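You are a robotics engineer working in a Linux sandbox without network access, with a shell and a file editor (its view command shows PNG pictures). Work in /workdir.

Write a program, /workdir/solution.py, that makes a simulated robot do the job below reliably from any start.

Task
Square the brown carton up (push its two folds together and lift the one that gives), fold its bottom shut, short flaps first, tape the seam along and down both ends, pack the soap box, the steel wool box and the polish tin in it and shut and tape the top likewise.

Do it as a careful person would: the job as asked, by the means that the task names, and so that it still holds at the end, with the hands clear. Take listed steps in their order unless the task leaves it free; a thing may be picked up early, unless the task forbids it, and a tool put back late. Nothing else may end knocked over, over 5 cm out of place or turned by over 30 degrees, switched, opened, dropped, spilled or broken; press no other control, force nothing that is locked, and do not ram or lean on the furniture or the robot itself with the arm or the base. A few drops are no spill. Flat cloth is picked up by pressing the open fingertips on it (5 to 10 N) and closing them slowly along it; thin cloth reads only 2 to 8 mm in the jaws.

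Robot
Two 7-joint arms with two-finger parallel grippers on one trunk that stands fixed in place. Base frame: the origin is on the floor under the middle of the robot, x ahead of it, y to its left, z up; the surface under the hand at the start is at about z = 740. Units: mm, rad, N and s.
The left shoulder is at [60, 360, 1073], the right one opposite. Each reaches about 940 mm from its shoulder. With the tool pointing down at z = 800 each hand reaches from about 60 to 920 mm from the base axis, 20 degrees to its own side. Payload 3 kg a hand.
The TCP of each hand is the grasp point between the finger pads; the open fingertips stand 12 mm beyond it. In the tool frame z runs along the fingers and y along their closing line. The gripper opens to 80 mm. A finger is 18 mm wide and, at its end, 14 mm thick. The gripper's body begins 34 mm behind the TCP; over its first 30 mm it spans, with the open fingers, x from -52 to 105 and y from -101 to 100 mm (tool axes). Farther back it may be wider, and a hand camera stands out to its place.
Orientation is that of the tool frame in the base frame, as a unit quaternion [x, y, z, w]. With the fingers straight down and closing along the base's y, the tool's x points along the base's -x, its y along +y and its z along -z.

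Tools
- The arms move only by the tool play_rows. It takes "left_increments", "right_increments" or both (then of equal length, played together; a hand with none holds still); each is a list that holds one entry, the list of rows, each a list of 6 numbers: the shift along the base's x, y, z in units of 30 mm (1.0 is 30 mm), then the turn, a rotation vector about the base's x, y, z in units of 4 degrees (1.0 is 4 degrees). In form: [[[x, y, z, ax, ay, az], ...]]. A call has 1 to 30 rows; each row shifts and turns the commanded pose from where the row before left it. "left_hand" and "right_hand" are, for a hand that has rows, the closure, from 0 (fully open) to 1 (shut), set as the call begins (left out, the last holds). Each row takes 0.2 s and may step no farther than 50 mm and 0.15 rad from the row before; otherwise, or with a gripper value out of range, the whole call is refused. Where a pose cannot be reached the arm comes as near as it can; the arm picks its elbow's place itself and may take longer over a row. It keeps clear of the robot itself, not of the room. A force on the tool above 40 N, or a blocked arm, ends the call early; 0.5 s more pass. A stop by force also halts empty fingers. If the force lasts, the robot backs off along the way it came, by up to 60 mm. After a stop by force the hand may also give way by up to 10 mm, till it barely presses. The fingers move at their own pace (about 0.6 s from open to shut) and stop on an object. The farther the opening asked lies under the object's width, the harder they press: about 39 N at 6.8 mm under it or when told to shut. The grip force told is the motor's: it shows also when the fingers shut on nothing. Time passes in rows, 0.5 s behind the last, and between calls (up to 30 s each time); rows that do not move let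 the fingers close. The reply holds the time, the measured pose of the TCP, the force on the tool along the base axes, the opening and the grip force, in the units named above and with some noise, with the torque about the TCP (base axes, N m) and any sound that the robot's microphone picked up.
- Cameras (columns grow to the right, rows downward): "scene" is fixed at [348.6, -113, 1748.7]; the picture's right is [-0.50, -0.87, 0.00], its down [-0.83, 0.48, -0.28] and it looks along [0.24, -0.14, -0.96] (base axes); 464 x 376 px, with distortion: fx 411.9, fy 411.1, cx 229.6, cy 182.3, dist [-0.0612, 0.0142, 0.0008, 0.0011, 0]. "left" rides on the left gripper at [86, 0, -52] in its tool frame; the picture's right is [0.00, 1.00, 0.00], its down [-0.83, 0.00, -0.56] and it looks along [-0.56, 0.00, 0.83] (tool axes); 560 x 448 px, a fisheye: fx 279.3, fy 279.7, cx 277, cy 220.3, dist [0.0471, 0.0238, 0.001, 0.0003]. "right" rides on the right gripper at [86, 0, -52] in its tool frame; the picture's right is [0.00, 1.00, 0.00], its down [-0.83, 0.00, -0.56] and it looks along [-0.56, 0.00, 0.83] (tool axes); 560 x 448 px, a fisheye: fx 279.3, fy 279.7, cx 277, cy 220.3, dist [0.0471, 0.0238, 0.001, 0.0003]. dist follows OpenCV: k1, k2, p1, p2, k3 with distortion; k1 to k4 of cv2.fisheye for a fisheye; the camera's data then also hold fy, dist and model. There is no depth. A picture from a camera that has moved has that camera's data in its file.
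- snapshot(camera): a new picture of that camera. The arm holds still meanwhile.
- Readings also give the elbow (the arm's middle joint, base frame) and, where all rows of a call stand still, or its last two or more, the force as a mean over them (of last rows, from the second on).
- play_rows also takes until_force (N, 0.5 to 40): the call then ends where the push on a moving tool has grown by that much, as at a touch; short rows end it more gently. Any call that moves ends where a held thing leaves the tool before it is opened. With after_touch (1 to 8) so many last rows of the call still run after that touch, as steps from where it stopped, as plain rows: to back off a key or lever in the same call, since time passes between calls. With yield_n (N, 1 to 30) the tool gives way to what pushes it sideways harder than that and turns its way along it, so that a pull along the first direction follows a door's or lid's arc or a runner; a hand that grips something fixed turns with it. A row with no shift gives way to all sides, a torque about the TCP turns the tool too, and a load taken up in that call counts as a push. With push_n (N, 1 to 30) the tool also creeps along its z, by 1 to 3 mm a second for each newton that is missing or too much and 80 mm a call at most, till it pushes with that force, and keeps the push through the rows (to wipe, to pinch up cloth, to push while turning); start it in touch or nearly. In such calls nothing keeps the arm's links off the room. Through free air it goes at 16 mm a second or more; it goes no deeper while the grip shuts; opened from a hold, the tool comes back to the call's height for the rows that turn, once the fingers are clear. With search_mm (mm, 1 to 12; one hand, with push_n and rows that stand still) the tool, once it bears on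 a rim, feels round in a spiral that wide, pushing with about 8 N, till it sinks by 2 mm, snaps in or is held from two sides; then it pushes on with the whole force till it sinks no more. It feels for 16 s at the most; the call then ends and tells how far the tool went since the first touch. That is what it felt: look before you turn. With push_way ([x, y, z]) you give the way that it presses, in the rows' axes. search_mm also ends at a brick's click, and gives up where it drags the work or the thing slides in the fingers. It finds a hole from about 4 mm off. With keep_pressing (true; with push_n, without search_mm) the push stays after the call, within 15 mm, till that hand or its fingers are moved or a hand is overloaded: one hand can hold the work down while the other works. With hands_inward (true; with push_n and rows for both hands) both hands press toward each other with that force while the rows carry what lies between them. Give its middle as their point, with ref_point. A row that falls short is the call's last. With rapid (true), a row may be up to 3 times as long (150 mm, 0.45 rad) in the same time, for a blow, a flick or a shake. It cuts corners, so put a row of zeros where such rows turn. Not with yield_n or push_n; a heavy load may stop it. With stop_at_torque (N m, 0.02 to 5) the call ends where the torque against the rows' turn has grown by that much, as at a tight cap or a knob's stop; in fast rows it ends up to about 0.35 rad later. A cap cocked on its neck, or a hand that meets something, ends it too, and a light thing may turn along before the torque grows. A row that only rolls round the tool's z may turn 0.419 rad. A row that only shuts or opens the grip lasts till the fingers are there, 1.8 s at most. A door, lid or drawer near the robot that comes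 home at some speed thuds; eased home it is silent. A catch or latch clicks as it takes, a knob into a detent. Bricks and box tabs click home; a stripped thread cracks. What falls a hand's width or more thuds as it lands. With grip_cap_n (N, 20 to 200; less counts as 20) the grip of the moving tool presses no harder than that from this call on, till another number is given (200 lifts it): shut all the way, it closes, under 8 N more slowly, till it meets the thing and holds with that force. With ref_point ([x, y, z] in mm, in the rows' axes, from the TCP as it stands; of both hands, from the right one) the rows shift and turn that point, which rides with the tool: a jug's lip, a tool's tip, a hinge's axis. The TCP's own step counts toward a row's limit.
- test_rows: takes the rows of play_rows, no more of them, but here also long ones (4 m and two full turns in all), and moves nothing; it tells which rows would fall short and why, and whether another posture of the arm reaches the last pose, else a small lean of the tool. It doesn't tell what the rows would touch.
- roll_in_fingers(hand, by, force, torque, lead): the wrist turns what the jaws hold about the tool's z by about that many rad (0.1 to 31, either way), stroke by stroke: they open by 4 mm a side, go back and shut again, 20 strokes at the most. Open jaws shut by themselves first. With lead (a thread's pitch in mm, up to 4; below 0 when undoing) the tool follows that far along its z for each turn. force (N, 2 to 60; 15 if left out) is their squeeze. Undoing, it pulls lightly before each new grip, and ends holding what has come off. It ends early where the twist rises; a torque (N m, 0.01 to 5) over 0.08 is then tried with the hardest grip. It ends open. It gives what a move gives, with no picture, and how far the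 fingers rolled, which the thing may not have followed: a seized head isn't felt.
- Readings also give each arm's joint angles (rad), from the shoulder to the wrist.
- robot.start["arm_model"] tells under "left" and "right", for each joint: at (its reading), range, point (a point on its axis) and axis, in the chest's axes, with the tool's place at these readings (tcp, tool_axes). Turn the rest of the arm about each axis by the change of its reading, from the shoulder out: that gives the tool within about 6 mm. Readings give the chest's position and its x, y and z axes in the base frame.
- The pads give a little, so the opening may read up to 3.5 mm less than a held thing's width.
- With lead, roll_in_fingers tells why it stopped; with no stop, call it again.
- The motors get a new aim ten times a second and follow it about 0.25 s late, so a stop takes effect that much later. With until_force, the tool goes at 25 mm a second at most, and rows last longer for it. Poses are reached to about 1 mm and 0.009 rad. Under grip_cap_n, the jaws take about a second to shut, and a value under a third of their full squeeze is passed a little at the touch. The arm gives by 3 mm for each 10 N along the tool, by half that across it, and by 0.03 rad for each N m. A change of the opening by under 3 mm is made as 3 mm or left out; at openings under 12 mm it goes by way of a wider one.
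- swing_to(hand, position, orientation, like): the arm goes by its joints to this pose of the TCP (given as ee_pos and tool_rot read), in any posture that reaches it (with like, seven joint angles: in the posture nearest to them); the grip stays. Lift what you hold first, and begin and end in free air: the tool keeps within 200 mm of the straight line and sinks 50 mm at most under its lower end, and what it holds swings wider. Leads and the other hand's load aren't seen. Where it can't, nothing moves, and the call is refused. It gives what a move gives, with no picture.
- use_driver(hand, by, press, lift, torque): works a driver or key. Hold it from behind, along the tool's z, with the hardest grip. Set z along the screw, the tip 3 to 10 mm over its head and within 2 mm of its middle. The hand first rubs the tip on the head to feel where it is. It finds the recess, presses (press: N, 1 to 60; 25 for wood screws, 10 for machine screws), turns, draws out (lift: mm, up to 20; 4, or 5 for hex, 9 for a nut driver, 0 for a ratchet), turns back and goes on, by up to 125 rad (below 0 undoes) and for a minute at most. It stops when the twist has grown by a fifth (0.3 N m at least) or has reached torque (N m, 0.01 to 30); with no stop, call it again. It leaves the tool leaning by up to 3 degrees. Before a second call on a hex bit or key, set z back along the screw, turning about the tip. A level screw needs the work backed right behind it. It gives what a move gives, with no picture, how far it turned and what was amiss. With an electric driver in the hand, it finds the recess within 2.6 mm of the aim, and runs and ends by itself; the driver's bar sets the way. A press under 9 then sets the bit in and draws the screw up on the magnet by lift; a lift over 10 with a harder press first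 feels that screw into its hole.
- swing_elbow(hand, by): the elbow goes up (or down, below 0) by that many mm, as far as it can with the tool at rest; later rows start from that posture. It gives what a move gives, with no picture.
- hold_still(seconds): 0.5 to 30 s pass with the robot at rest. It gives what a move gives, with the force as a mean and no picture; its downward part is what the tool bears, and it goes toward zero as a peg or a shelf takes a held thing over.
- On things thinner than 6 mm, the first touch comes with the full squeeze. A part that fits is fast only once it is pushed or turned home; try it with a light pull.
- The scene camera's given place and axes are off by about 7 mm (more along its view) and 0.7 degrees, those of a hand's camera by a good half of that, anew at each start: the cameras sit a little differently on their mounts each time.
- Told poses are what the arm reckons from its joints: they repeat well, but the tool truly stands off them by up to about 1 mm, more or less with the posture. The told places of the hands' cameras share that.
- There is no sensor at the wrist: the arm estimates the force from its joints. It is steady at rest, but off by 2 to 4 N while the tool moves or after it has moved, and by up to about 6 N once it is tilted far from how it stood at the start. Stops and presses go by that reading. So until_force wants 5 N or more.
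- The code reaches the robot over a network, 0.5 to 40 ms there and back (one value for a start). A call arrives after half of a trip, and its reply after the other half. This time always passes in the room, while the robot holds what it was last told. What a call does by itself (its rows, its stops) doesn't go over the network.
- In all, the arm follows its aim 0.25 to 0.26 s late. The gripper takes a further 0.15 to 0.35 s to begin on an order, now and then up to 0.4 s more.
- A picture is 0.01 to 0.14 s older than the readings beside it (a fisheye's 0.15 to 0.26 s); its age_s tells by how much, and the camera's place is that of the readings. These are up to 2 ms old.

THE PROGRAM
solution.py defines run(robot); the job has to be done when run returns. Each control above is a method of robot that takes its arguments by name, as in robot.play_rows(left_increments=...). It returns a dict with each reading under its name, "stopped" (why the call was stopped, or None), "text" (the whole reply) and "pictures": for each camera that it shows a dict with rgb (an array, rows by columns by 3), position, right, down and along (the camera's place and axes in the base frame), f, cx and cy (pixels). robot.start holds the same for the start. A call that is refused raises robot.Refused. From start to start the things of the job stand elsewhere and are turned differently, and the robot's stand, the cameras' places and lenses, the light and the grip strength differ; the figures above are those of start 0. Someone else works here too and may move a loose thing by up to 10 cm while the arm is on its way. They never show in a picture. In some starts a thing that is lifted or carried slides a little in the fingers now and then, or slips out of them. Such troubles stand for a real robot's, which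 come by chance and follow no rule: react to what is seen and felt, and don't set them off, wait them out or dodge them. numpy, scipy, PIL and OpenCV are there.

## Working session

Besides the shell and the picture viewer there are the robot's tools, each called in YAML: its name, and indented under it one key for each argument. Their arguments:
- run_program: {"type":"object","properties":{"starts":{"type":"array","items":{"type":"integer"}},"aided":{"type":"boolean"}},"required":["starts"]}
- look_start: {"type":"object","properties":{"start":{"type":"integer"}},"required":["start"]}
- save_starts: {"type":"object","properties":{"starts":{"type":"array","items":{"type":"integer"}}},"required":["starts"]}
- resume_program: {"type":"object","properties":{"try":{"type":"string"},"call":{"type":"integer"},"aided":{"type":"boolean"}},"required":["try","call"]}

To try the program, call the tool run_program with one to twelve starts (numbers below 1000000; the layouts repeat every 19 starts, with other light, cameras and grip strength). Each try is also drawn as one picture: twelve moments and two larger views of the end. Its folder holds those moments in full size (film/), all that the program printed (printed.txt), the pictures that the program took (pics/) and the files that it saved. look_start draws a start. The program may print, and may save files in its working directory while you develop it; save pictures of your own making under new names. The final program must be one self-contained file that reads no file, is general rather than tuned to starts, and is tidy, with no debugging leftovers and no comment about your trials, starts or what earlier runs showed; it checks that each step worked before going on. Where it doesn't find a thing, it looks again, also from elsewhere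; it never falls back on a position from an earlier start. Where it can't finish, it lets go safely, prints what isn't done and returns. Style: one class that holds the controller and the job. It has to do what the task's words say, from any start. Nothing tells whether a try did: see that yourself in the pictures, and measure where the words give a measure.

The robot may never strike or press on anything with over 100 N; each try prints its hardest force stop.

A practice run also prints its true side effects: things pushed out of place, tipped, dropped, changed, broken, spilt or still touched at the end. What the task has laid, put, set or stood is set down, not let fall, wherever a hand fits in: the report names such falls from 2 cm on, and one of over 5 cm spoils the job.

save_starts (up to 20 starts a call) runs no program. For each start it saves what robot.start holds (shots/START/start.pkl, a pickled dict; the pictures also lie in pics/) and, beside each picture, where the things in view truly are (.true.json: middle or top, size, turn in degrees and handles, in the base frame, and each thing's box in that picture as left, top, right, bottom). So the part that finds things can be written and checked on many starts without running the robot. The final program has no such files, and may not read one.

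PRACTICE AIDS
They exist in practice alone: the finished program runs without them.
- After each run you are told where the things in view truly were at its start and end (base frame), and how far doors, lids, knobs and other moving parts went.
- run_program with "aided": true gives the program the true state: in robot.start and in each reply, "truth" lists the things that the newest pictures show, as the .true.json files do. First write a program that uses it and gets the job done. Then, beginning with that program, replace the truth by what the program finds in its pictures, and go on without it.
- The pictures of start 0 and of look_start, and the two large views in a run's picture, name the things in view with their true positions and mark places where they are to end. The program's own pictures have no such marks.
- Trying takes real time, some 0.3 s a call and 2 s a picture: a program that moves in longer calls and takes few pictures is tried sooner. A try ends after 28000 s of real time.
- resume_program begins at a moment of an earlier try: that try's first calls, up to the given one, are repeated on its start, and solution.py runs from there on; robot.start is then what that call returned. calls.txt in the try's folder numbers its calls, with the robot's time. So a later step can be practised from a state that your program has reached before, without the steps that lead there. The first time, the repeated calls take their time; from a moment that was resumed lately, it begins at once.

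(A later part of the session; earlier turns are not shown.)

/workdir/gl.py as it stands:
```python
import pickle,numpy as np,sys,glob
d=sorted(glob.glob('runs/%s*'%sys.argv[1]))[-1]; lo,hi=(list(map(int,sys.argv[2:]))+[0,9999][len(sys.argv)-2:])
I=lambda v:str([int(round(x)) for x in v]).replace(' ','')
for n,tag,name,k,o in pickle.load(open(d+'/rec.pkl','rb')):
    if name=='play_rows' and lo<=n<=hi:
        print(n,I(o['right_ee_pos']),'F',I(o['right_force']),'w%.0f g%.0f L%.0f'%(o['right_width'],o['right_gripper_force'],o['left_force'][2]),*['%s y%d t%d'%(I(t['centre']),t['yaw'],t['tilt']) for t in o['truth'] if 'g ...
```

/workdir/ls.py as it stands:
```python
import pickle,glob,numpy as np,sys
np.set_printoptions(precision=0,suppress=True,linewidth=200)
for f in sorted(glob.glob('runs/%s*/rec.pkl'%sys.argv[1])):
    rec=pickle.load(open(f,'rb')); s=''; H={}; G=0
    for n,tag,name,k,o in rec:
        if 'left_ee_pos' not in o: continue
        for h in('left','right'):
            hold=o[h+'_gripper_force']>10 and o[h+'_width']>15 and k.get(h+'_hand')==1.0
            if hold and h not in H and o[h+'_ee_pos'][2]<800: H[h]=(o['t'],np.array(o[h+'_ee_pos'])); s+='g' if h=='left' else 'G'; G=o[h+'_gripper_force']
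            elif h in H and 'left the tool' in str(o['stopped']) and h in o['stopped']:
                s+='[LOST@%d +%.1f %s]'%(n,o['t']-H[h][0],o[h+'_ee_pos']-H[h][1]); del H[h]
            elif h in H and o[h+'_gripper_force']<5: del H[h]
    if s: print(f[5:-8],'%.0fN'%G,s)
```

run_program:
  starts: [38,41,45,47,48,50,55,56]
  aided: true

```text
start 38: the program ran to its end; ended at 771 s after 383 calls; force stops 0; side effects: none; picture: runs/057_start38/film.png
truly, at the start (base frame, mm): brown carton middle [503.0, -245.0, 742.0], turned -79.0 degrees; soap box middle [667.0, -18.0, 757.0], turned 109.0 degrees; brown carton inside top [459.0, -254.0, 818.0], turned -79.0 degrees; steel wool box middle [487.0, -31.0, 760.0], turned 38.0 degrees; polish tin middle [499.0, 118.0, 756.0], turned -109.0 degrees; brown carton back bottom flap middle [443.0, -409.0, 751.0], turned to 0.0 degrees (shut 90.0, open 0.0); brown carton back wall middle [531.0, -393.0, 751.0], turned to 178.0 degrees (shut 90.0, open 0.0); brown carton back top flap middle [618.0, -376.0, 751.0], turned to 0.0 degrees (shut 90.0, open 0.0); brown carton front bottom flap middle [415.0, -262.0, 742.0], turned to 0.0 degrees (shut 90.0, open 0.0); brown carton left bottom flap middle [413.0, -227.0, 748.0], turned to 0.0 degrees (shut 90.0, open 0.0); brown carton left wall middle [496.0, -211.0, 748.0], turned to 2.0 degrees (shut 90.0, open 0.0); orange cloth middle [763.0, 180.0, 766.0], its own corners [[837.0, 143.0, 743.0], [753.0, 228.0, 743.0], [665.0, 235.0, 743.0], [762.0, 56.0, 743.0]], 28% lying open; red tape gun middle [574.0, -586.0, 769.0], turned 10.0 degrees; brown carton front top flap middle [590.0, -229.0, 742.0], turned to 0.0 degrees (shut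 90.0, open 0.0); brown carton left top flap middle [580.0, -195.0, 748.0], turned to 0.0 degrees (shut 90.0, open 0.0); carton leaflet middle [887.0, -265.0, 873.0], turned -81.0 degrees
truly, at the end (base frame, mm): brown carton middle [481.0, 82.0, 792.0], turned 15.0 degrees; brown carton left top flap middle [430.0, -10.0, 839.0], turned to 90.0 degrees (shut 90.0, open 0.0); brown carton front top flap middle [491.0, 45.0, 843.0], turned to 90.3 degrees (shut 90.0, open 0.0); brown carton back top flap middle [512.0, -29.0, 843.0], turned to 90.2 degrees (shut 90.0, open 0.0); brown carton left wall middle [393.0, -20.0, 792.0], turned to 89.3 degrees (shut 90.0, open 0.0); brown carton back wall middle [521.0, -66.0, 792.0], turned to 90.7 degrees (shut 90.0, open 0.0); brown carton right top flap middle [573.0, 26.0, 839.0], turned to 90.0 degrees (shut 90.0, open 0.0); orange cloth middle [763.0, 180.0, 766.0], its own corners [[837.0, 143.0, 743.0], [753.0, 228.0, 743.0], [665.0, 235.0, 743.0], [762.0, 56.0, 743.0]], 28% lying open
truly, parts that move: brown carton back bottom flap turns from 90 (shut) to 0 (open) degrees: 0 at the start, 0 to 90.3 on the way, 90 at the end; brown carton back wall turns from 90 (shut) to 0 (open) degrees: 178 at the start, 45 to 178 on the way, 90.7 at the end; brown carton back top flap turns from 90 (shut) to 0 (open) degrees: 0 at the start, -72.8 to 90.3 on the way, 90.2 at the end; brown carton front bottom flap turns from 90 (shut) to 0 (open) degrees: 0 at the start, -2 to 90.3 on the way, 90 at the end; brown carton left bottom flap turns from 90 (shut) to 0 (open) degrees: 0 at the start, 0 to 143.5 on the way, 89.7 at the end; brown carton left wall turns from 90 (shut) to 0 (open) degrees: 2 at the start, 2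 to 135 on the way, 89.3 at the end; brown carton front top flap turns from 90 (shut) to 0 (open) degrees: 0 at the start, -73.4 to 90.3 on the way, 90.3 at the end; brown carton left top flap turns from 90 (shut) to 0 (open) degrees: 0 at the start, -5.9 to 132.8 on the way, 90 at the end

start 41: the program ran to its end; ended at 802 s after 404 calls; force stops 0; side effects: none; picture: runs/057_start41/film.png
truly, at the start (base frame, mm): brown carton middle [498.0, -136.0, 742.0], turned -90.0 degrees; soap box middle [595.0, 85.0, 757.0], turned -90.0 degrees; brown carton inside top [453.0, -136.0, 818.0], turned -90.0 degrees; steel wool box middle [312.0, 101.0, 760.0], turned 78.0 degrees; polish tin middle [562.0, 205.0, 756.0], turned 74.0 degrees; brown carton back wall middle [498.0, -286.0, 751.0], turned to 178.0 degrees (shut 90.0, open 0.0); brown carton back top flap middle [586.0, -286.0, 751.0], turned to 0.0 degrees (shut 90.0, open 0.0); brown carton front top flap middle [587.0, -136.0, 742.0], turned to 0.0 degrees (shut 90.0, open 0.0); brown carton left wall middle [498.0, -101.0, 748.0], turned to 2.0 degrees (shut 90.0, open 0.0); brown carton left top flap middle [583.0, -101.0, 748.0], turned to 0.0 degrees (shut 90.0, open 0.0); brown carton back bottom flap middle [409.0, -286.0, 751.0], turned to 0.0 degrees (shut 90.0, open 0.0); brown carton front bottom flap middle [409.0, -136.0, 742.0], turned to 0.0 degrees (shut 90.0, open 0.0); brown carton left bottom flap middle [413.0, -101.0, 748.0], turned to 0.0 degrees (shut 90.0, open 0.0); carton leaflet middle [789.0, -180.0, 873.0], turned -90.0 degrees; orange cloth middle [713.0, 280.0, 766.0], its own corners [[787.0, 243.0, 743.0], [704.0, 327.0, 743.0], [616.0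, 335.0, 743.0], [712.0, 156.0, 743.0]], 28% lying open; red tape gun middle [524.0, -486.0, 769.0], turned 10.0 degrees
truly, at the end (base frame, mm): brown carton middle [477.0, 81.0, 792.0], turned 15.0 degrees; brown carton left top flap middle [426.0, -12.0, 839.0], turned to 90.0 degrees (shut 90.0, open 0.0); brown carton front top flap middle [487.0, 44.0, 843.0], turned to 90.3 degrees (shut 90.0, open 0.0); brown carton back top flap middle [507.0, -31.0, 843.0], turned to 90.2 degrees (shut 90.0, open 0.0); brown carton left wall middle [389.0, -22.0, 792.0], turned to 89.5 degrees (shut 90.0, open 0.0); brown carton back wall middle [517.0, -68.0, 792.0], turned to 90.5 degrees (shut 90.0, open 0.0); orange cloth middle [713.0, 280.0, 766.0], its own corners [[787.0, 243.0, 743.0], [704.0, 327.0, 743.0], [616.0, 335.0, 743.0], [712.0, 156.0, 743.0]], 28% lying open; carton leaflet middle [789.0, -180.0, 873.0], turned -90.0 degrees
truly, parts that move: brown carton back wall turns from 90 (shut) to 0 (open) degrees: 178 at the start, 45 to 178 on the way, 90.5 at the end; brown carton back top flap turns from 90 (shut) to 0 (open) degrees: 0 at the start, -72.9 to 90.3 on the way, 90.2 at the end; brown carton front top flap turns from 90 (shut) to 0 (open) degrees: 0 at the start, -73.5 to 90.3 on the way, 90.3 at the end; brown carton left wall turns from 90 (shut) to 0 (open) degrees: 2 at the start, 2 to 135 on the way, 89.5 at the end; brown carton left top flap turns from 90 (shut) to 0 (open) degrees: 0 at the start, -4.8 to 131.4 on the way, 90 at the end; brown carton back bottom flap turns from 90 (shut) to 0 (open) degrees: 0 at the start, 0 to 90.3 on the way, 90 at the end; brown carton front bottom flap turns from 90 (shut) to 0 (open) degrees: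 0 at the start, -1.9 to 90.3 on the way, 90 at the end; brown carton left bottom flap turns from 90 (shut) to 0 (open) degrees: 0 at the start, 0 to 144.1 on the way, 89.7 at the end

start 45: the program ran to its end; ended at 875 s after 460 calls; force stops 0; side effects: none; picture: runs/057_start45/film.png
truly, at the start (base frame, mm): brown carton middle [596.0, -45.0, 742.0], turned -65.0 degrees; soap box middle [791.0, 126.0, 757.0], turned 63.0 degrees; brown carton inside top [556.0, -64.0, 818.0], turned -65.0 degrees; steel wool box middle [671.0, 261.0, 760.0], turned -85.0 degrees; polish tin middle [499.0, 142.0, 756.0], turned 133.0 degrees; brown carton back bottom flap middle [579.0, -219.0, 751.0], turned to 0.0 degrees (shut 90.0, open 0.0); brown carton back wall middle [659.0, -182.0, 751.0], turned to 178.0 degrees (shut 90.0, open 0.0); brown carton front bottom flap middle [516.0, -83.0, 742.0], turned to 0.0 degrees (shut 90.0, open 0.0); brown carton left bottom flap middle [504.0, -49.0, 748.0], turned to 0.0 degrees (shut 90.0, open 0.0); red tape gun middle [674.0, -386.0, 769.0], turned 10.0 degrees; brown carton left wall middle [581.0, -14.0, 748.0], turned to 2.0 degrees (shut 90.0, open 0.0); brown carton back top flap middle [740.0, -144.0, 751.0], turned to 0.0 degrees (shut 90.0, open 0.0); brown carton front top flap middle [677.0, -8.0, 742.0], turned to 0.0 degrees (shut 90.0, open 0.0); brown carton left top flap middle [659.0, 22.0, 748.0], turned to 0.0 degrees (shut 90.0, open 0.0)
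truly, at the end (base frame, mm): brown carton middle [509.0, 80.0, 792.0], turned 14.0 degrees; brown carton left top flap middle [457.0, -13.0, 839.0], turned to 90.0 degrees (shut 90.0, open 0.0); brown carton front top flap middle [518.0, 43.0, 843.0], turned to 90.3 degrees (shut 90.0, open 0.0); brown carton back top flap middle [538.0, -32.0, 843.0], turned to 90.2 degrees (shut 90.0, open 0.0); brown carton left wall middle [420.0, -23.0, 792.0], turned to 89.8 degrees (shut 90.0, open 0.0); brown carton back wall middle [548.0, -69.0, 792.0], turned to 90.2 degrees (shut 90.0, open 0.0); brown carton right top flap middle [600.0, 24.0, 839.0], turned to 90.0 degrees (shut 90.0, open 0.0); red tape gun middle [676.0, -386.0, 769.0], turned 12.0 degrees
truly, parts that move: brown carton back bottom flap turns from 90 (shut) to 0 (open) degrees: 0 at the start, 0 to 90.3 on the way, 90 at the end; brown carton back wall turns from 90 (shut) to 0 (open) degrees: 178 at the start, 45 to 178 on the way, 90.2 at the end; brown carton front bottom flap turns from 90 (shut) to 0 (open) degrees: 0 at the start, -2 to 90.3 on the way, 90 at the end; brown carton left bottom flap turns from 90 (shut) to 0 (open) degrees: 0 at the start, 0 to 145.6 on the way, 89.7 at the end; brown carton left wall turns from 90 (shut) to 0 (open) degrees: 2 at the start, 2 to 135 on the way, 89.8 at the end; brown carton back top flap turns from 90 (shut) to 0 (open) degrees: 0 at the start, -72.6 to 90.3 on the way, 90.2 at the end; brown carton front top flap turns from 90 (shut) to 0 (open) degrees: 0 at the start, -73 to 90.3 on the way, 90.3 at the end; brown carton left top flap turns from 90 (shut) to 0 (open) degrees: 0 at the start, -5.1 to 131 on the way, 90 at the end

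start 47: the program ran to its end; ended at 794 s after 403 calls; force stops 0; side effects: none; picture: runs/057_start47/film.png
truly, at the start (base frame, mm): brown carton middle [593.0, -142.0, 742.0], turned -113.0 degrees; soap box middle [680.0, 79.0, 757.0], turned -169.0 degrees; brown carton inside top [552.0, -124.0, 818.0], turned -113.0 degrees; steel wool box middle [537.0, 79.0, 760.0], turned 134.0 degrees; polish tin middle [403.0, -63.0, 756.0], turned -105.0 degrees; brown carton back wall middle [534.0, -280.0, 751.0], turned to 178.0 degrees (shut 90.0, open 0.0); brown carton back bottom flap middle [452.0, -245.0, 751.0], turned to 0.0 degrees (shut 90.0, open 0.0); brown carton back top flap middle [616.0, -315.0, 751.0], turned to 0.0 degrees (shut 90.0, open 0.0); brown carton front bottom flap middle [512.0, -107.0, 742.0], turned to 0.0 degrees (shut 90.0, open 0.0); brown carton left wall middle [607.0, -110.0, 748.0], turned to 2.0 degrees (shut 90.0, open 0.0); brown carton front top flap middle [675.0, -177.0, 742.0], turned to 0.0 degrees (shut 90.0, open 0.0); brown carton left bottom flap middle [529.0, -76.0, 748.0], turned to 0.0 degrees (shut 90.0, open 0.0); brown carton left top flap middle [685.0, -143.0, 748.0], turned to 0.0 degrees (shut 90.0, open 0.0); red tape gun middle [574.0, -536.0, 769.0], turned 10.0 degrees; orange cloth middle [763.0, 230.0, 766.0], its own corners [[837.0, 193.0, 743.0], [753.0, 278.0, 743.0], [665.0, 285.0, 743.0], [762.0, 106.0, 743.0]], 28% lying open; carton leaflet middle [881.0, -204.0, 873.0], turned -91.0 degrees
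truly, at the end (base frame, mm): brown carton middle [479.0, 80.0, 792.0], turned 14.0 degrees; brown carton left top flap middle [427.0, -12.0, 839.0], turned to 90.0 degrees (shut 90.0, open 0.0); brown carton front top flap middle [489.0, 43.0, 843.0], turned to 90.3 degrees (shut 90.0, open 0.0); brown carton back top flap middle [509.0, -31.0, 843.0], turned to 90.1 degrees (shut 90.0, open 0.0); brown carton left wall middle [391.0, -22.0, 792.0], turned to 89.3 degrees (shut 90.0, open 0.0); brown carton back wall middle [519.0, -68.0, 792.0], turned to 90.7 degrees (shut 90.0, open 0.0); brown carton right top flap middle [570.0, 24.0, 839.0], turned to 90.0 degrees (shut 90.0, open 0.0); brown carton right wall middle [607.0, 34.0, 792.0], turned to 89.3 degrees (shut 90.0, open 0.0); orange cloth middle [763.0, 230.0, 766.0], its own corners [[837.0, 193.0, 743.0], [753.0, 278.0, 743.0], [665.0, 285.0, 743.0], [762.0, 106.0, 743.0]], 28% lying open
truly, parts that move: brown carton back wall turns from 90 (shut) to 0 (open) degrees: 178 at the start, 45 to 178 on the way, 90.7 at the end; brown carton back bottom flap turns from 90 (shut) to 0 (open) degrees: 0 at the start, 0 to 90.3 on the way, 90 at the end; brown carton back top flap turns from 90 (shut) to 0 (open) degrees: 0 at the start, -73 to 90.3 on the way, 90.1 at the end; brown carton front bottom flap turns from 90 (shut) to 0 (open) degrees: 0 at the start, -1.9 to 90.3 on the way, 90 at the end; brown carton left wall turns from 90 (shut) to 0 (open) degrees: 2 at the start, 2 to 135 on the way, 89.3 at the end; brown carton front top flap turns from 90 (shut) to 0 (open) degrees: 0 at the start, -72.8 to 90.3 on the way, 90.3 at the end; brown carton left bottom flap turns from 90 (shut)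 to 0 (open) degrees: 0 at the start, 0 to 141 on the way, 89.7 at the end; brown carton left top flap turns from 90 (shut) to 0 (open) degrees: 0 at the start, -3.7 to 133.1 on the way, 90 at the end

start 48: the program ran to its end; ended at 854 s after 468 calls; force stops 10, the hardest at 40 N; side effects: none; picture: runs/057_start48/film.png
truly, at the start (base frame, mm): brown carton middle [489.0, -182.0, 742.0], turned -96.0 degrees; soap box middle [697.0, 60.0, 757.0], turned -21.0 degrees; brown carton inside top [444.0, -178.0, 818.0], turned -96.0 degrees; steel wool box middle [422.0, 26.0, 760.0], turned 142.0 degrees; polish tin middle [509.0, 201.0, 756.0], turned -99.0 degrees; brown carton back top flap middle [562.0, -341.0, 751.0], turned to 0.0 degrees (shut 90.0, open 0.0); brown carton back wall middle [473.0, -332.0, 751.0], turned to 178.0 degrees (shut 90.0, open 0.0); brown carton back bottom flap middle [385.0, -323.0, 751.0], turned to 0.0 degrees (shut 90.0, open 0.0); red tape gun middle [574.0, -536.0, 769.0], turned 10.0 degrees; orange cloth middle [763.0, 230.0, 766.0], its own corners [[837.0, 193.0, 743.0], [753.0, 278.0, 743.0], [665.0, 285.0, 743.0], [762.0, 106.0, 743.0]], 28% lying open; brown carton front top flap middle [577.0, -191.0, 742.0], turned to 0.0 degrees (shut 90.0, open 0.0); brown carton left top flap middle [577.0, -156.0, 748.0], turned to 0.0 degrees (shut 90.0, open 0.0); brown carton left wall middle [492.0, -148.0, 748.0], turned to 2.0 degrees (shut 90.0, open 0.0); brown carton front bottom flap middle [400.0, -173.0, 742.0], turned to 0.0 degrees (shut 90.0, open 0.0); brown carton left bottom flap middle [408.0, -139.0, 748.0], turned to 0.0 degrees (shut 90.0, open 0.0); carton leaflet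 middle [888.0, -168.0, 873.0], turned -95.0 degrees
truly, at the end (base frame, mm): brown carton middle [477.0, 82.0, 792.0], turned 14.0 degrees; brown carton inside top [496.0, 8.0, 748.0], turned 14.0 degrees; steel wool box middle [572.0, 36.0, 767.0], turned 106.0 degrees; polish tin middle [491.0, 29.0, 759.0], turned -95.0 degrees; brown carton front top flap middle [484.0, 53.0, 866.0], turned to 53.0 degrees (shut 90.0, open 0.0); brown carton back top flap middle [508.0, -37.0, 866.0], turned to 53.0 degrees (shut 90.0, open 0.0); brown carton left top flap middle [425.0, -10.0, 841.0], turned to 87.3 degrees (shut 90.0, open 0.0); brown carton right top flap middle [568.0, 26.0, 841.0], turned to 87.3 degrees (shut 90.0, open 0.0); brown carton left wall middle [388.0, -20.0, 792.0], turned to 89.7 degrees (shut 90.0, open 0.0); brown carton back wall middle [515.0, -66.0, 792.0], turned to 90.3 degrees (shut 90.0, open 0.0); brown carton front bottom flap middle [486.0, 45.0, 742.0], turned to 90.0 degrees (shut 90.0, open 0.0); brown carton back bottom flap middle [506.0, -29.0, 742.0], turned to 90.0 degrees (shut 90.0, open 0.0); brown carton right bottom flap middle [567.0, 26.0, 745.0], turned to 89.7 degrees (shut 90.0, open 0.0)
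truly, parts that move: brown carton back top flap turns from 90 (shut) to 0 (open) degrees: 0 at the start, -73.1 to 90.3 on the way, 53 at the end; brown carton back wall turns from 90 (shut) to 0 (open) degrees: 178 at the start, 45 to 178 on the way, 90.3 at the end; brown carton back bottom flap turns from 90 (shut) to 0 (open) degrees: 0 at the start, 0 to 90.3 on the way, 90 at the end; brown carton front top flap turns from 90 (shut) to 0 (open) degrees: 0 at the start, -73.4 to 90.3 on the way, 53 at the end; brown carton left top flap turns from 90 (shut) to 0 (open) degrees: 0 at the start, -5.4 to 131.8 on the way, 87.3 at the end; brown carton left wall turns from 90 (shut) to 0 (open) degrees: 2 at the start, 2 to 135 on the way, 89.7 at the end; brown carton front bottom flap turns from 90 (shut) to 0 (open) degrees: 0 at the start, -2 to 90.3 on the way, 90 at the end; brown carton left bottom flap turns from 90 (shut) to 0 (open) degrees: 0 at the start, 0 to 144.1 on the way, 89.7 at the end

start 50: the program ran to its end; ended at 870 s after 456 calls; force stops 0; side effects: none; picture: runs/057_start50/film.png
truly, at the start (base frame, mm): brown carton middle [668.0, -170.0, 742.0], turned -93.0 degrees; soap box middle [764.0, 33.0, 757.0], turned -165.0 degrees; brown carton inside top [624.0, -168.0, 818.0], turned -93.0 degrees; steel wool box middle [670.0, 160.0, 760.0], turned 163.0 degrees; polish tin middle [538.0, 138.0, 756.0], turned 88.0 degrees; orange cloth middle [863.0, 230.0, 766.0], its own corners [[937.0, 193.0, 743.0], [854.0, 277.0, 743.0], [766.0, 285.0, 743.0], [862.0, 106.0, 743.0]], 28% lying open; brown carton back bottom flap middle [572.0, -315.0, 751.0], turned to 0.0 degrees (shut 90.0, open 0.0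); brown carton front bottom flap middle [580.0, -166.0, 742.0], turned to 0.0 degrees (shut 90.0, open 0.0); brown carton left bottom flap middle [585.0, -131.0, 748.0], turned to 0.0 degrees (shut 90.0, open 0.0); brown carton back wall middle [661.0, -320.0, 751.0], turned to 178.0 degrees (shut 90.0, open 0.0); brown carton left wall middle [670.0, -135.0, 748.0], turned to 2.0 degrees (shut 90.0, open 0.0)
truly, at the end (base frame, mm): brown carton middle [509.0, 73.0, 792.0], turned 17.0 degrees; brown carton left top flap middle [461.0, -22.0, 839.0], turned to 90.0 degrees (shut 90.0, open 0.0); brown carton back top flap middle [543.0, -38.0, 843.0], turned to 90.2 degrees (shut 90.0, open 0.0); brown carton front top flap middle [520.0, 36.0, 843.0], turned to 90.3 degrees (shut 90.0, open 0.0); brown carton left wall middle [424.0, -33.0, 792.0], turned to 89.7 degrees (shut 90.0, open 0.0); brown carton back wall middle [554.0, -74.0, 792.0], turned to 90.3 degrees (shut 90.0, open 0.0); brown carton right top flap middle [602.0, 20.0, 839.0], turned to 90.0 degrees (shut 90.0, open 0.0)
truly, parts that move: brown carton back bottom flap turns from 90 (shut) to 0 (open) degrees: 0 at the start, 0 to 90.3 on the way, 90 at the end; brown carton front bottom flap turns from 90 (shut) to 0 (open) degrees: 0 at the start, -1.9 to 90.3 on the way, 90 at the end; brown carton left bottom flap turns from 90 (shut) to 0 (open) degrees: 0 at the start, 0 to 141.2 on the way, 89.7 at the end; brown carton back wall turns from 90 (shut) to 0 (open) degrees: 178 at the start, 45 to 178 on the way, 90.3 at the end; brown carton left wall turns from 90 (shut) to 0 (open) degrees: 2 at the start, 2 to 135 on the way, 89.7 at the end; brown carton back top flap turns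 from 90 (shut) to 0 (open) degrees: 0 at the start, -72.4 to 90.3 on the way, 90.2 at the end; brown carton left top flap turns from 90 (shut) to 0 (open) degrees: 0 at the start, -5 to 132 on the way, 90 at the end; brown carton front top flap turns from 90 (shut) to 0 (open) degrees: 0 at the start, -72.9 to 90.3 on the way, 90.3 at the end

start 55: the program ran to its end; ended at 760 s after 384 calls; force stops 0; side effects: none; picture: runs/057_start55/film.png
truly, at the start (base frame, mm): brown carton middle [593.0, -106.0, 742.0], turned -73.0 degrees; soap box middle [622.0, 86.0, 757.0], turned 14.0 degrees; brown carton inside top [550.0, -119.0, 818.0], turned -73.0 degrees; steel wool box middle [405.0, 131.0, 760.0], turned 96.0 degrees; polish tin middle [576.0, 188.0, 756.0], turned -86.0 degrees; brown carton back bottom flap middle [551.0, -275.0, 751.0], turned to 0.0 degrees (shut 90.0, open 0.0); brown carton back wall middle [636.0, -249.0, 751.0], turned to 178.0 degrees (shut 90.0, open 0.0); red tape gun middle [574.0, -486.0, 769.0], turned 10.0 degrees; brown carton back top flap middle [721.0, -224.0, 751.0], turned to 0.0 degrees (shut 90.0, open 0.0); orange cloth middle [763.0, 280.0, 766.0], its own corners [[837.0, 243.0, 743.0], [753.0, 328.0, 743.0], [665.0, 335.0, 743.0], [762.0, 156.0, 743.0]], 28% lying open; brown carton front bottom flap middle [508.0, -131.0, 742.0], turned to 0.0 degrees (shut 90.0, open 0.0); brown carton left bottom flap middle [501.0, -97.0, 748.0], turned to 0.0 degrees (shut 90.0, open 0.0); brown carton left wall middle [583.0, -72.0, 748.0], turned to 2.0 degrees (shut 90.0, open 0.0); brown carton front top flap middle [678.0, -80.0, 742.0], turned to 0.0 degrees (shut 90.0, open 0.0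); brown carton left top flap middle [664.0, -48.0, 748.0], turned to 0.0 degrees (shut 90.0, open 0.0); carton leaflet middle [919.0, -109.0, 873.0], turned -92.0 degrees
truly, at the end (base frame, mm): brown carton middle [478.0, 80.0, 792.0], turned 17.0 degrees; brown carton left top flap middle [430.0, -14.0, 839.0], turned to 90.0 degrees (shut 90.0, open 0.0); brown carton front top flap middle [489.0, 44.0, 843.0], turned to 90.3 degrees (shut 90.0, open 0.0); brown carton back top flap middle [512.0, -30.0, 843.0], turned to 90.2 degrees (shut 90.0, open 0.0); brown carton left wall middle [393.0, -25.0, 792.0], turned to 89.8 degrees (shut 90.0, open 0.0); brown carton back wall middle [522.0, -67.0, 792.0], turned to 90.2 degrees (shut 90.0, open 0.0); brown carton right top flap middle [571.0, 28.0, 839.0], turned to 90.0 degrees (shut 90.0, open 0.0)
truly, parts that move: brown carton back bottom flap turns from 90 (shut) to 0 (open) degrees: 0 at the start, 0 to 90.3 on the way, 90 at the end; brown carton back wall turns from 90 (shut) to 0 (open) degrees: 178 at the start, 45 to 178 on the way, 90.2 at the end; brown carton back top flap turns from 90 (shut) to 0 (open) degrees: 0 at the start, -73.5 to 90.3 on the way, 90.2 at the end; brown carton front bottom flap turns from 90 (shut) to 0 (open) degrees: 0 at the start, -1.9 to 90.3 on the way, 90 at the end; brown carton left bottom flap turns from 90 (shut) to 0 (open) degrees: 0 at the start, 0 to 142.1 on the way, 89.7 at the end; brown carton left wall turns from 90 (shut) to 0 (open) degrees: 2 at the start, 2 to 135 on the way, 89.8 at the end; brown carton front top flap turns from 90 (shut) to 0 (open) degrees: 0 at the start, -73.3 to 90.3 on the way, 90.3 at the end; brown carton left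 top flap turns from 90 (shut) to 0 (open) degrees: 0 at the start, -4.4 to 131.6 on the way, 90 at the end

start 56: the program ran to its end; ended at 772 s after 388 calls; force stops 0; side effects: none; picture: runs/057_start56/film.png
truly, at the start (base frame, mm): brown carton middle [421.0, -221.0, 742.0], turned -76.0 degrees; soap box middle [525.0, 120.0, 757.0], turned -98.0 degrees; brown carton inside top [378.0, -232.0, 818.0], turned -76.0 degrees; steel wool box middle [493.0, -12.0, 760.0], turned -25.0 degrees; polish tin middle [337.0, 95.0, 756.0], turned 177.0 degrees; red tape gun middle [524.0, -536.0, 769.0], turned 10.0 degrees; brown carton back wall middle [457.0, -367.0, 751.0], turned to 178.0 degrees (shut 90.0, open 0.0); brown carton back top flap middle [543.0, -346.0, 751.0], turned to 0.0 degrees (shut 90.0, open 0.0); brown carton back bottom flap middle [370.0, -388.0, 751.0], turned to 0.0 degrees (shut 90.0, open 0.0); brown carton front top flap middle [507.0, -200.0, 742.0], turned to 0.0 degrees (shut 90.0, open 0.0); brown carton left top flap middle [495.0, -167.0, 748.0], turned to 0.0 degrees (shut 90.0, open 0.0); brown carton front bottom flap middle [335.0, -242.0, 742.0], turned to 0.0 degrees (shut 90.0, open 0.0); brown carton left wall middle [413.0, -187.0, 748.0], turned to 2.0 degrees (shut 90.0, open 0.0); orange cloth middle [713.0, 230.0, 766.0], its own corners [[787.0, 193.0, 743.0], [703.0, 278.0, 743.0], [615.0, 285.0, 743.0], [712.0, 106.0, 743.0]], 28% lying open; brown carton left bottom flap middle [330.0, -207.0, 748.0], turned to 0.0 degrees (shut 90.0, open 0.0); carton leaflet middle [780.0, -136.0, 873.0], turned -85.0 degrees
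truly, at the end (base frame, mm): brown carton middle [472.0, 82.0, 792.0], turned 16.0 degrees; brown carton left top flap middle [423.0, -12.0, 839.0], turned to 90.0 degrees (shut 90.0, open 0.0); brown carton front top flap middle [482.0, 46.0, 843.0], turned to 90.3 degrees (shut 90.0, open 0.0); brown carton back top flap middle [506.0, -28.0, 843.0], turned to 90.2 degrees (shut 90.0, open 0.0); brown carton left wall middle [387.0, -23.0, 792.0], turned to 89.3 degrees (shut 90.0, open 0.0); brown carton back wall middle [517.0, -65.0, 792.0], turned to 90.7 degrees (shut 90.0, open 0.0); brown carton right top flap middle [565.0, 29.0, 839.0], turned to 90.0 degrees (shut 90.0, open 0.0); orange cloth middle [713.0, 230.0, 766.0], its own corners [[787.0, 193.0, 743.0], [703.0, 278.0, 743.0], [615.0, 285.0, 743.0], [712.0, 106.0, 743.0]], 28% lying open; carton leaflet middle [780.0, -136.0, 873.0], turned -85.0 degrees
truly, parts that move: brown carton back wall turns from 90 (shut) to 0 (open) degrees: 178 at the start, 45 to 178 on the way, 90.7 at the end; brown carton back top flap turns from 90 (shut) to 0 (open) degrees: 0 at the start, -72.7 to 90.3 on the way, 90.2 at the end; brown carton back bottom flap turns from 90 (shut) to 0 (open) degrees: 0 at the start, 0 to 90.3 on the way, 90 at the end; brown carton front top flap turns from 90 (shut) to 0 (open) degrees: 0 at the start, -73.7 to 90.3 on the way, 90.3 at the end; brown carton left top flap turns from 90 (shut) to 0 (open) degrees: 0 at the start, -4.9 to 131.5 on the way, 90 at the end; brown carton front bottom flap turns from 90 (shut) to 0 (open) degrees: 0 at the start, -1.9 to 90.3 on the way, 90 at the end; brown carton left wall turns from 90 (shut) to 0 (open) degrees: 2 at the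 start, 2 to 135 on the way, 89.3 at the end; brown carton left bottom flap turns from 90 (shut) to 0 (open) degrees: 0 at the start, 0 to 144.1 on the way, 89.7 at the end
```

```bash
cd /workdir; grep -E "TROUBLE|FAILED|DONE|contrast" runs/057_*/log.txt | cut -c10-150; python3 ls.py 057
```

```text
start38/log.txt:   contrast 15 14 14 71 69 67 67 66 68 30 37 42 71 72 70 72 66 66
start38/log.txt:   contrast 10 10 11 68 66 65 65 66 73 18 23 37 68 69 69 69 64 65
start38/log.txt:== step 99 DONE t=771
start41/log.txt:TROUBLE stopped in row 4 (left hand): the held thing left the tool; the commanded pose is now the measured one
start41/log.txt:   contrast 16 13 14 67 67 69 71 72 73 31 34 37 66 64 69 69 68 69
start41/log.txt:   contrast 11 9 9 72 72 69 70 72 71 24 27 33 70 62 66 67 67 69
start41/log.txt:== step 99 DONE t=802
start45/log.txt:TROUBLE the steel wool box is not in the fingers
start45/log.txt:TROUBLE stopped in row 4 (left hand): the held thing left the tool; the commanded pose is now the measured one
start45/log.txt:TROUBLE stopped in row 11 (left hand): the held thing left the tool; the commanded pose is now the measured one
start45/log.txt:TROUBLE stopped in row 11 (left hand): the held thing left the tool; the commanded pose is now the measured one
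start45/log.txt:TROUBLE stopped in row 15 (left hand): the force on the tool changed by as much as was asked; the commanded pose now lies on 
start45/log.txt:   contrast 11 12 12 64 67 69 71 73 76 44 44 41 65 63 59 72 70 67
start45/log.txt:   contrast 11 13 15 67 68 71 72 74 77 43 41 56 67 65 59 71 71 65
start45/log.txt:== step 99 DONE t=875
start47/log.txt:TROUBLE stopped in row 4 (left hand): the held thing left the tool; the commanded pose is now the measured one
start47/log.txt:   contrast 12 12 11 67 69 66 65 67 72 27 33 39 67 64 63 71 65 64
start47/log.txt:   contrast 10 11 13 67 66 65 62 72 74 18 22 36 66 64 66 69 64 65
start47/log.txt:== step 99 DONE t=794
start48/log.txt:TROUBLE stopped in row 5 (right hand): the held thing left the tool; the commanded pose is now the measured one
start48/log.txt:TROUBLE stopped in row 10 (right hand): the force on the tool passed its limit at 40 N (the readings are from after the stop)
start48/log.txt:   contrast 12 13 13 58 62 60 62 64 69 25 30 33 59 56 50 69 58 58
start48/log.txt:TROUBLE stopped in row 14 (right hand): the force on the tool passed its limit at 40 N (the readings are from after the stop)
start48/log.txt:TROUBLE stopped in row 5 (right hand): the force on the tool passed its limit at 40 N (the readings are from after the stop);
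start48/log.txt:TROUBLE stopped in row 11 (right hand): the force on the tool passed its limit at 40 N (the readings are from after the stop)
start48/log.txt:TROUBLE stopped in row 11 (right hand): the force on the tool passed its limit at 40 N (the readings are from after the stop)
start48/log.txt:TROUBLE stopped in row 14 (right hand): the force on the tool passed its limit at 40 N (the readings are from after the stop)
start48/log.txt:TROUBLE stopped in row 11 (right hand): the force on the tool passed its limit at 40 N (the readings are from after the stop)
start48/log.txt:TROUBLE stopped in row 11 (right hand): the force on the tool passed its limit at 40 N (the readings are from after the stop)
start48/log.txt:TROUBLE stopped in row 11 (right hand): the force on the tool passed its limit at 40 N (the readings are from after the stop)
start48/log.txt:TROUBLE stopped in row 2 (right hand): the force on the tool passed its limit at 40 N (the readings are from after the stop);
start48/log.txt:TROUBLE stopped in row 11 (right hand): the force on the tool passed its limit at 40 N (the readings are from after the stop)
start48/log.txt:TROUBLE stopped in row 11 (right hand): the force on the tool passed its limit at 40 N (the readings are from after the stop)
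start48/log.txt:TROUBLE stopped in row 11 (right hand): the force on the tool passed its limit at 40 N (the readings are from after the stop)
start48/log.txt:FAILED stopped in row 11 (right hand): the force on the tool passed its limit at 40 N (the readings are from after the stop);
start50/log.txt:TROUBLE stopped in row 8 (right hand): the held thing left the tool; the commanded pose is now the measured one
start50/log.txt:TROUBLE stopped in row 10 (right hand): the held thing left the tool; the commanded pose is now the measured one
start50/log.txt:   contrast 13 12 11 63 61 61 63 67 70 43 43 44 63 62 67 68 63 61
start50/log.txt:TROUBLE stopped in row 4 (left hand): the held thing left the tool; the commanded pose is now the measured one
start50/log.txt:   contrast 10 11 12 60 59 59 63 69 74 44 44 45 61 61 61 67 67 61
start50/log.txt:== step 99 DONE t=870
start55/log.txt:   contrast 11 11 11 61 63 64 68 70 72 31 37 39 63 60 72 71 64 64
start55/log.txt:   contrast 11 12 14 63 66 68 71 71 73 18 24 31 61 61 67 68 64 65
start55/log.txt:== step 99 DONE t=760
start56/log.txt:   contrast 12 13 15 61 63 65 66 66 72 29 31 36 62 68 69 68 68 67
start56/log.txt:   contrast 9 9 11 65 62 64 64 67 69 22 27 32 64 68 64 66 64 67
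start56/log.txt:== step 99 DONE t=772
057_start38 39N gggGgggG
057_start41 41N gg[LOST@27 +1.2 [ 0.  0. 80.]]ggGgggG
057_start45 27N g[LOST@32 +1.3 [ 0. -0. 72.]]g[LOST@54 +3.9 [-163.  159.   81.]]gggGgggG
057_start47 44N ggg[LOST@39 +1.4 [-1.  1. 71.]]gGgggG
057_start48 34N gggG[LOST@167 +74.7 [ 40.   8. 130.]]ggg
057_start50 38N gggG[LOST@139 +2.6 [10.  2. 37.]]G[LOST@163 +2.9 [15.  2. 49.]]Gggg[LOST@334 +1.2 [-0. -0. 80.]]gG
057_start55 45N gggGgggG
057_start56 32N gggGgggG
```

```bash
cd /workdir && python3 gl.py 057_start48 164 215 | grep -v ",11[01][0-9]\] F" | cut -c1-100; grep -n "gun \[\|found tape\|found gun" runs/057_start48/log.txt | head -12 | cut -c1-140;  python3 gl.py 057_start48 370 395 | cut -c1-100
```

```text
164 [336,-38,1149] F [0,-2,-1] w22 g34 L1 [363,-29,1121] y14 t90   
165 [555,-124,1146] F [-1,-1,-1] w22 g34 L-2 [579,-116,1115] y12 t89   
166 [496,-551,901] F [1,0,-3] w22 g34 L0 [522,-528,881] y11 t30   
167 [582,-552,901] F [0,0,2] w0 g26 L-1 [586,-586,769] y27 t1 ): the held thing left the tool;  
169 [582,-552,901] F [0,0,2] w0 g27 L-1 [586,-586,769] y27 t0   
170 [582,-552,901] F [0,0,2] w20 g0 L-1 [586,-586,769] y27 t0   
171 [587,-550,935] F [1,-1,0] w20 g0 L-1 [586,-586,769] y27 t0   
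172 [587,-551,1070] F [2,1,1] w20 g0 L-1 [586,-586,769] y27 t0   
184 [554,-614,954] F [-1,-2,1] w80 g0 L0 [586,-586,769] y27 t0 d): the force on the tool passed  
186 [554,-614,954] F [-1,-2,1] w80 g0 L0 [586,-586,769] y27 t0   
187 [554,-614,954] F [-1,-2,1] w80 g0 L-0 [586,-586,769] y27 t0   
188 [554,-615,989] F [0,-1,1] w80 g0 L-0 [586,-586,769] y27 t0   
189 [554,-615,1070] F [-1,-1,0] w80 g0 L-0 [586,-586,769] y27 t0   
199 [427,-300,1071] F [1,0,0] w80 g0 L-1   
201 [427,-300,1071] F [1,-1,0] w80 g0 L1   
206 [540,-90,864] F [-3,-3,2] w64 g0 L-0   
207 [537,-79,864] F [0,-10,2] w64 g1 L1   
208 [533,-80,862] F [2,-8,2] w64 g0 L-1   
209 [533,-81,853] F [1,-10,4] w64 g0 L5   
210 [536,-92,852] F [1,-1,4] w64 g0 L2   
211 [549,-138,1012] F [-1,-2,1] w64 g0 L1   
126:   found tape roll [ 608.5 -520.5] 15 err [-1.6  1.5] 0.0
127:   found gun handle [ 492.  -567.7] 10 err [ 2.3 -0.1] 0.4
185:   gun [ 456.2 -673.9  766.1] [88. 48.  2.] true [586.0, -586.0, 769.0] [[511.0, -644.0, 769.0]] 27.0 0
356:   found tape roll [ 614.6 -561.3] 15 err [-1.8  0.8] -0.0
357:   found gun handle [ 516.5 -640.7] 27 err [1.9 0.2] 0.3
438:   found tape roll [ 614.1 -561.7] 15 err [-2.3  0.4] -0.0
439:   found gun handle [ 516.2 -641.2] 27 err [ 1.6 -0.3] 0.3
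370 [541,-616,980] F [1,1,0] w80 g0 L4 [586,-586,769] y27 t0   
371 [541,-616,1070] F [0,0,-1] w80 g0 L4 [586,-586,769] y27 t0   
372 [413,-300,1110] F [-1,-1,0] w80 g0 L3   
375 [413,-300,1110] F [-1,0,0] w80 g0 L3   
376 [413,-300,1110] F [-1,0,0] w80 g0 L3   
377 [413,-300,1144] F [0,1,0] w80 g0 L-2   
378 [413,-300,1145] F [0,1,0] w80 g0 L0   
379 [413,-130,1110] F [0,-1,1] w80 g0 L0   
384 [510,-47,894] F [0,-1,0] w80 g0 L-1   
385 [507,-36,865] F [0,0,8] w80 g0 L6   
386 [507,-36,859] F [1,1,14] w80 g0 L13   
387 [507,-36,859] F [1,1,15] w80 g0 L13   
388 [507,-36,859] F [1,2,15] w80 g0 L0   
389 [507,-36,859] F [0,1,16] w80 g0 L2   
390 [507,-36,859] F [1,1,15] w80 g0 L16   
391 [527,-115,945] F [0,-1,1] w80 g0 L16   
392 [543,-616,946] F [-1,3,0] w80 g0 L8 [586,-586,769] y27 t0 d): the force on the tool passed  
394 [544,-615,946] F [0,1,0] w80 g0 L8 [586,-586,769] y27 t0   
395 [544,-615,946] F [0,0,0] w80 g0 L7 [586,-586,769] y27 t0   
```

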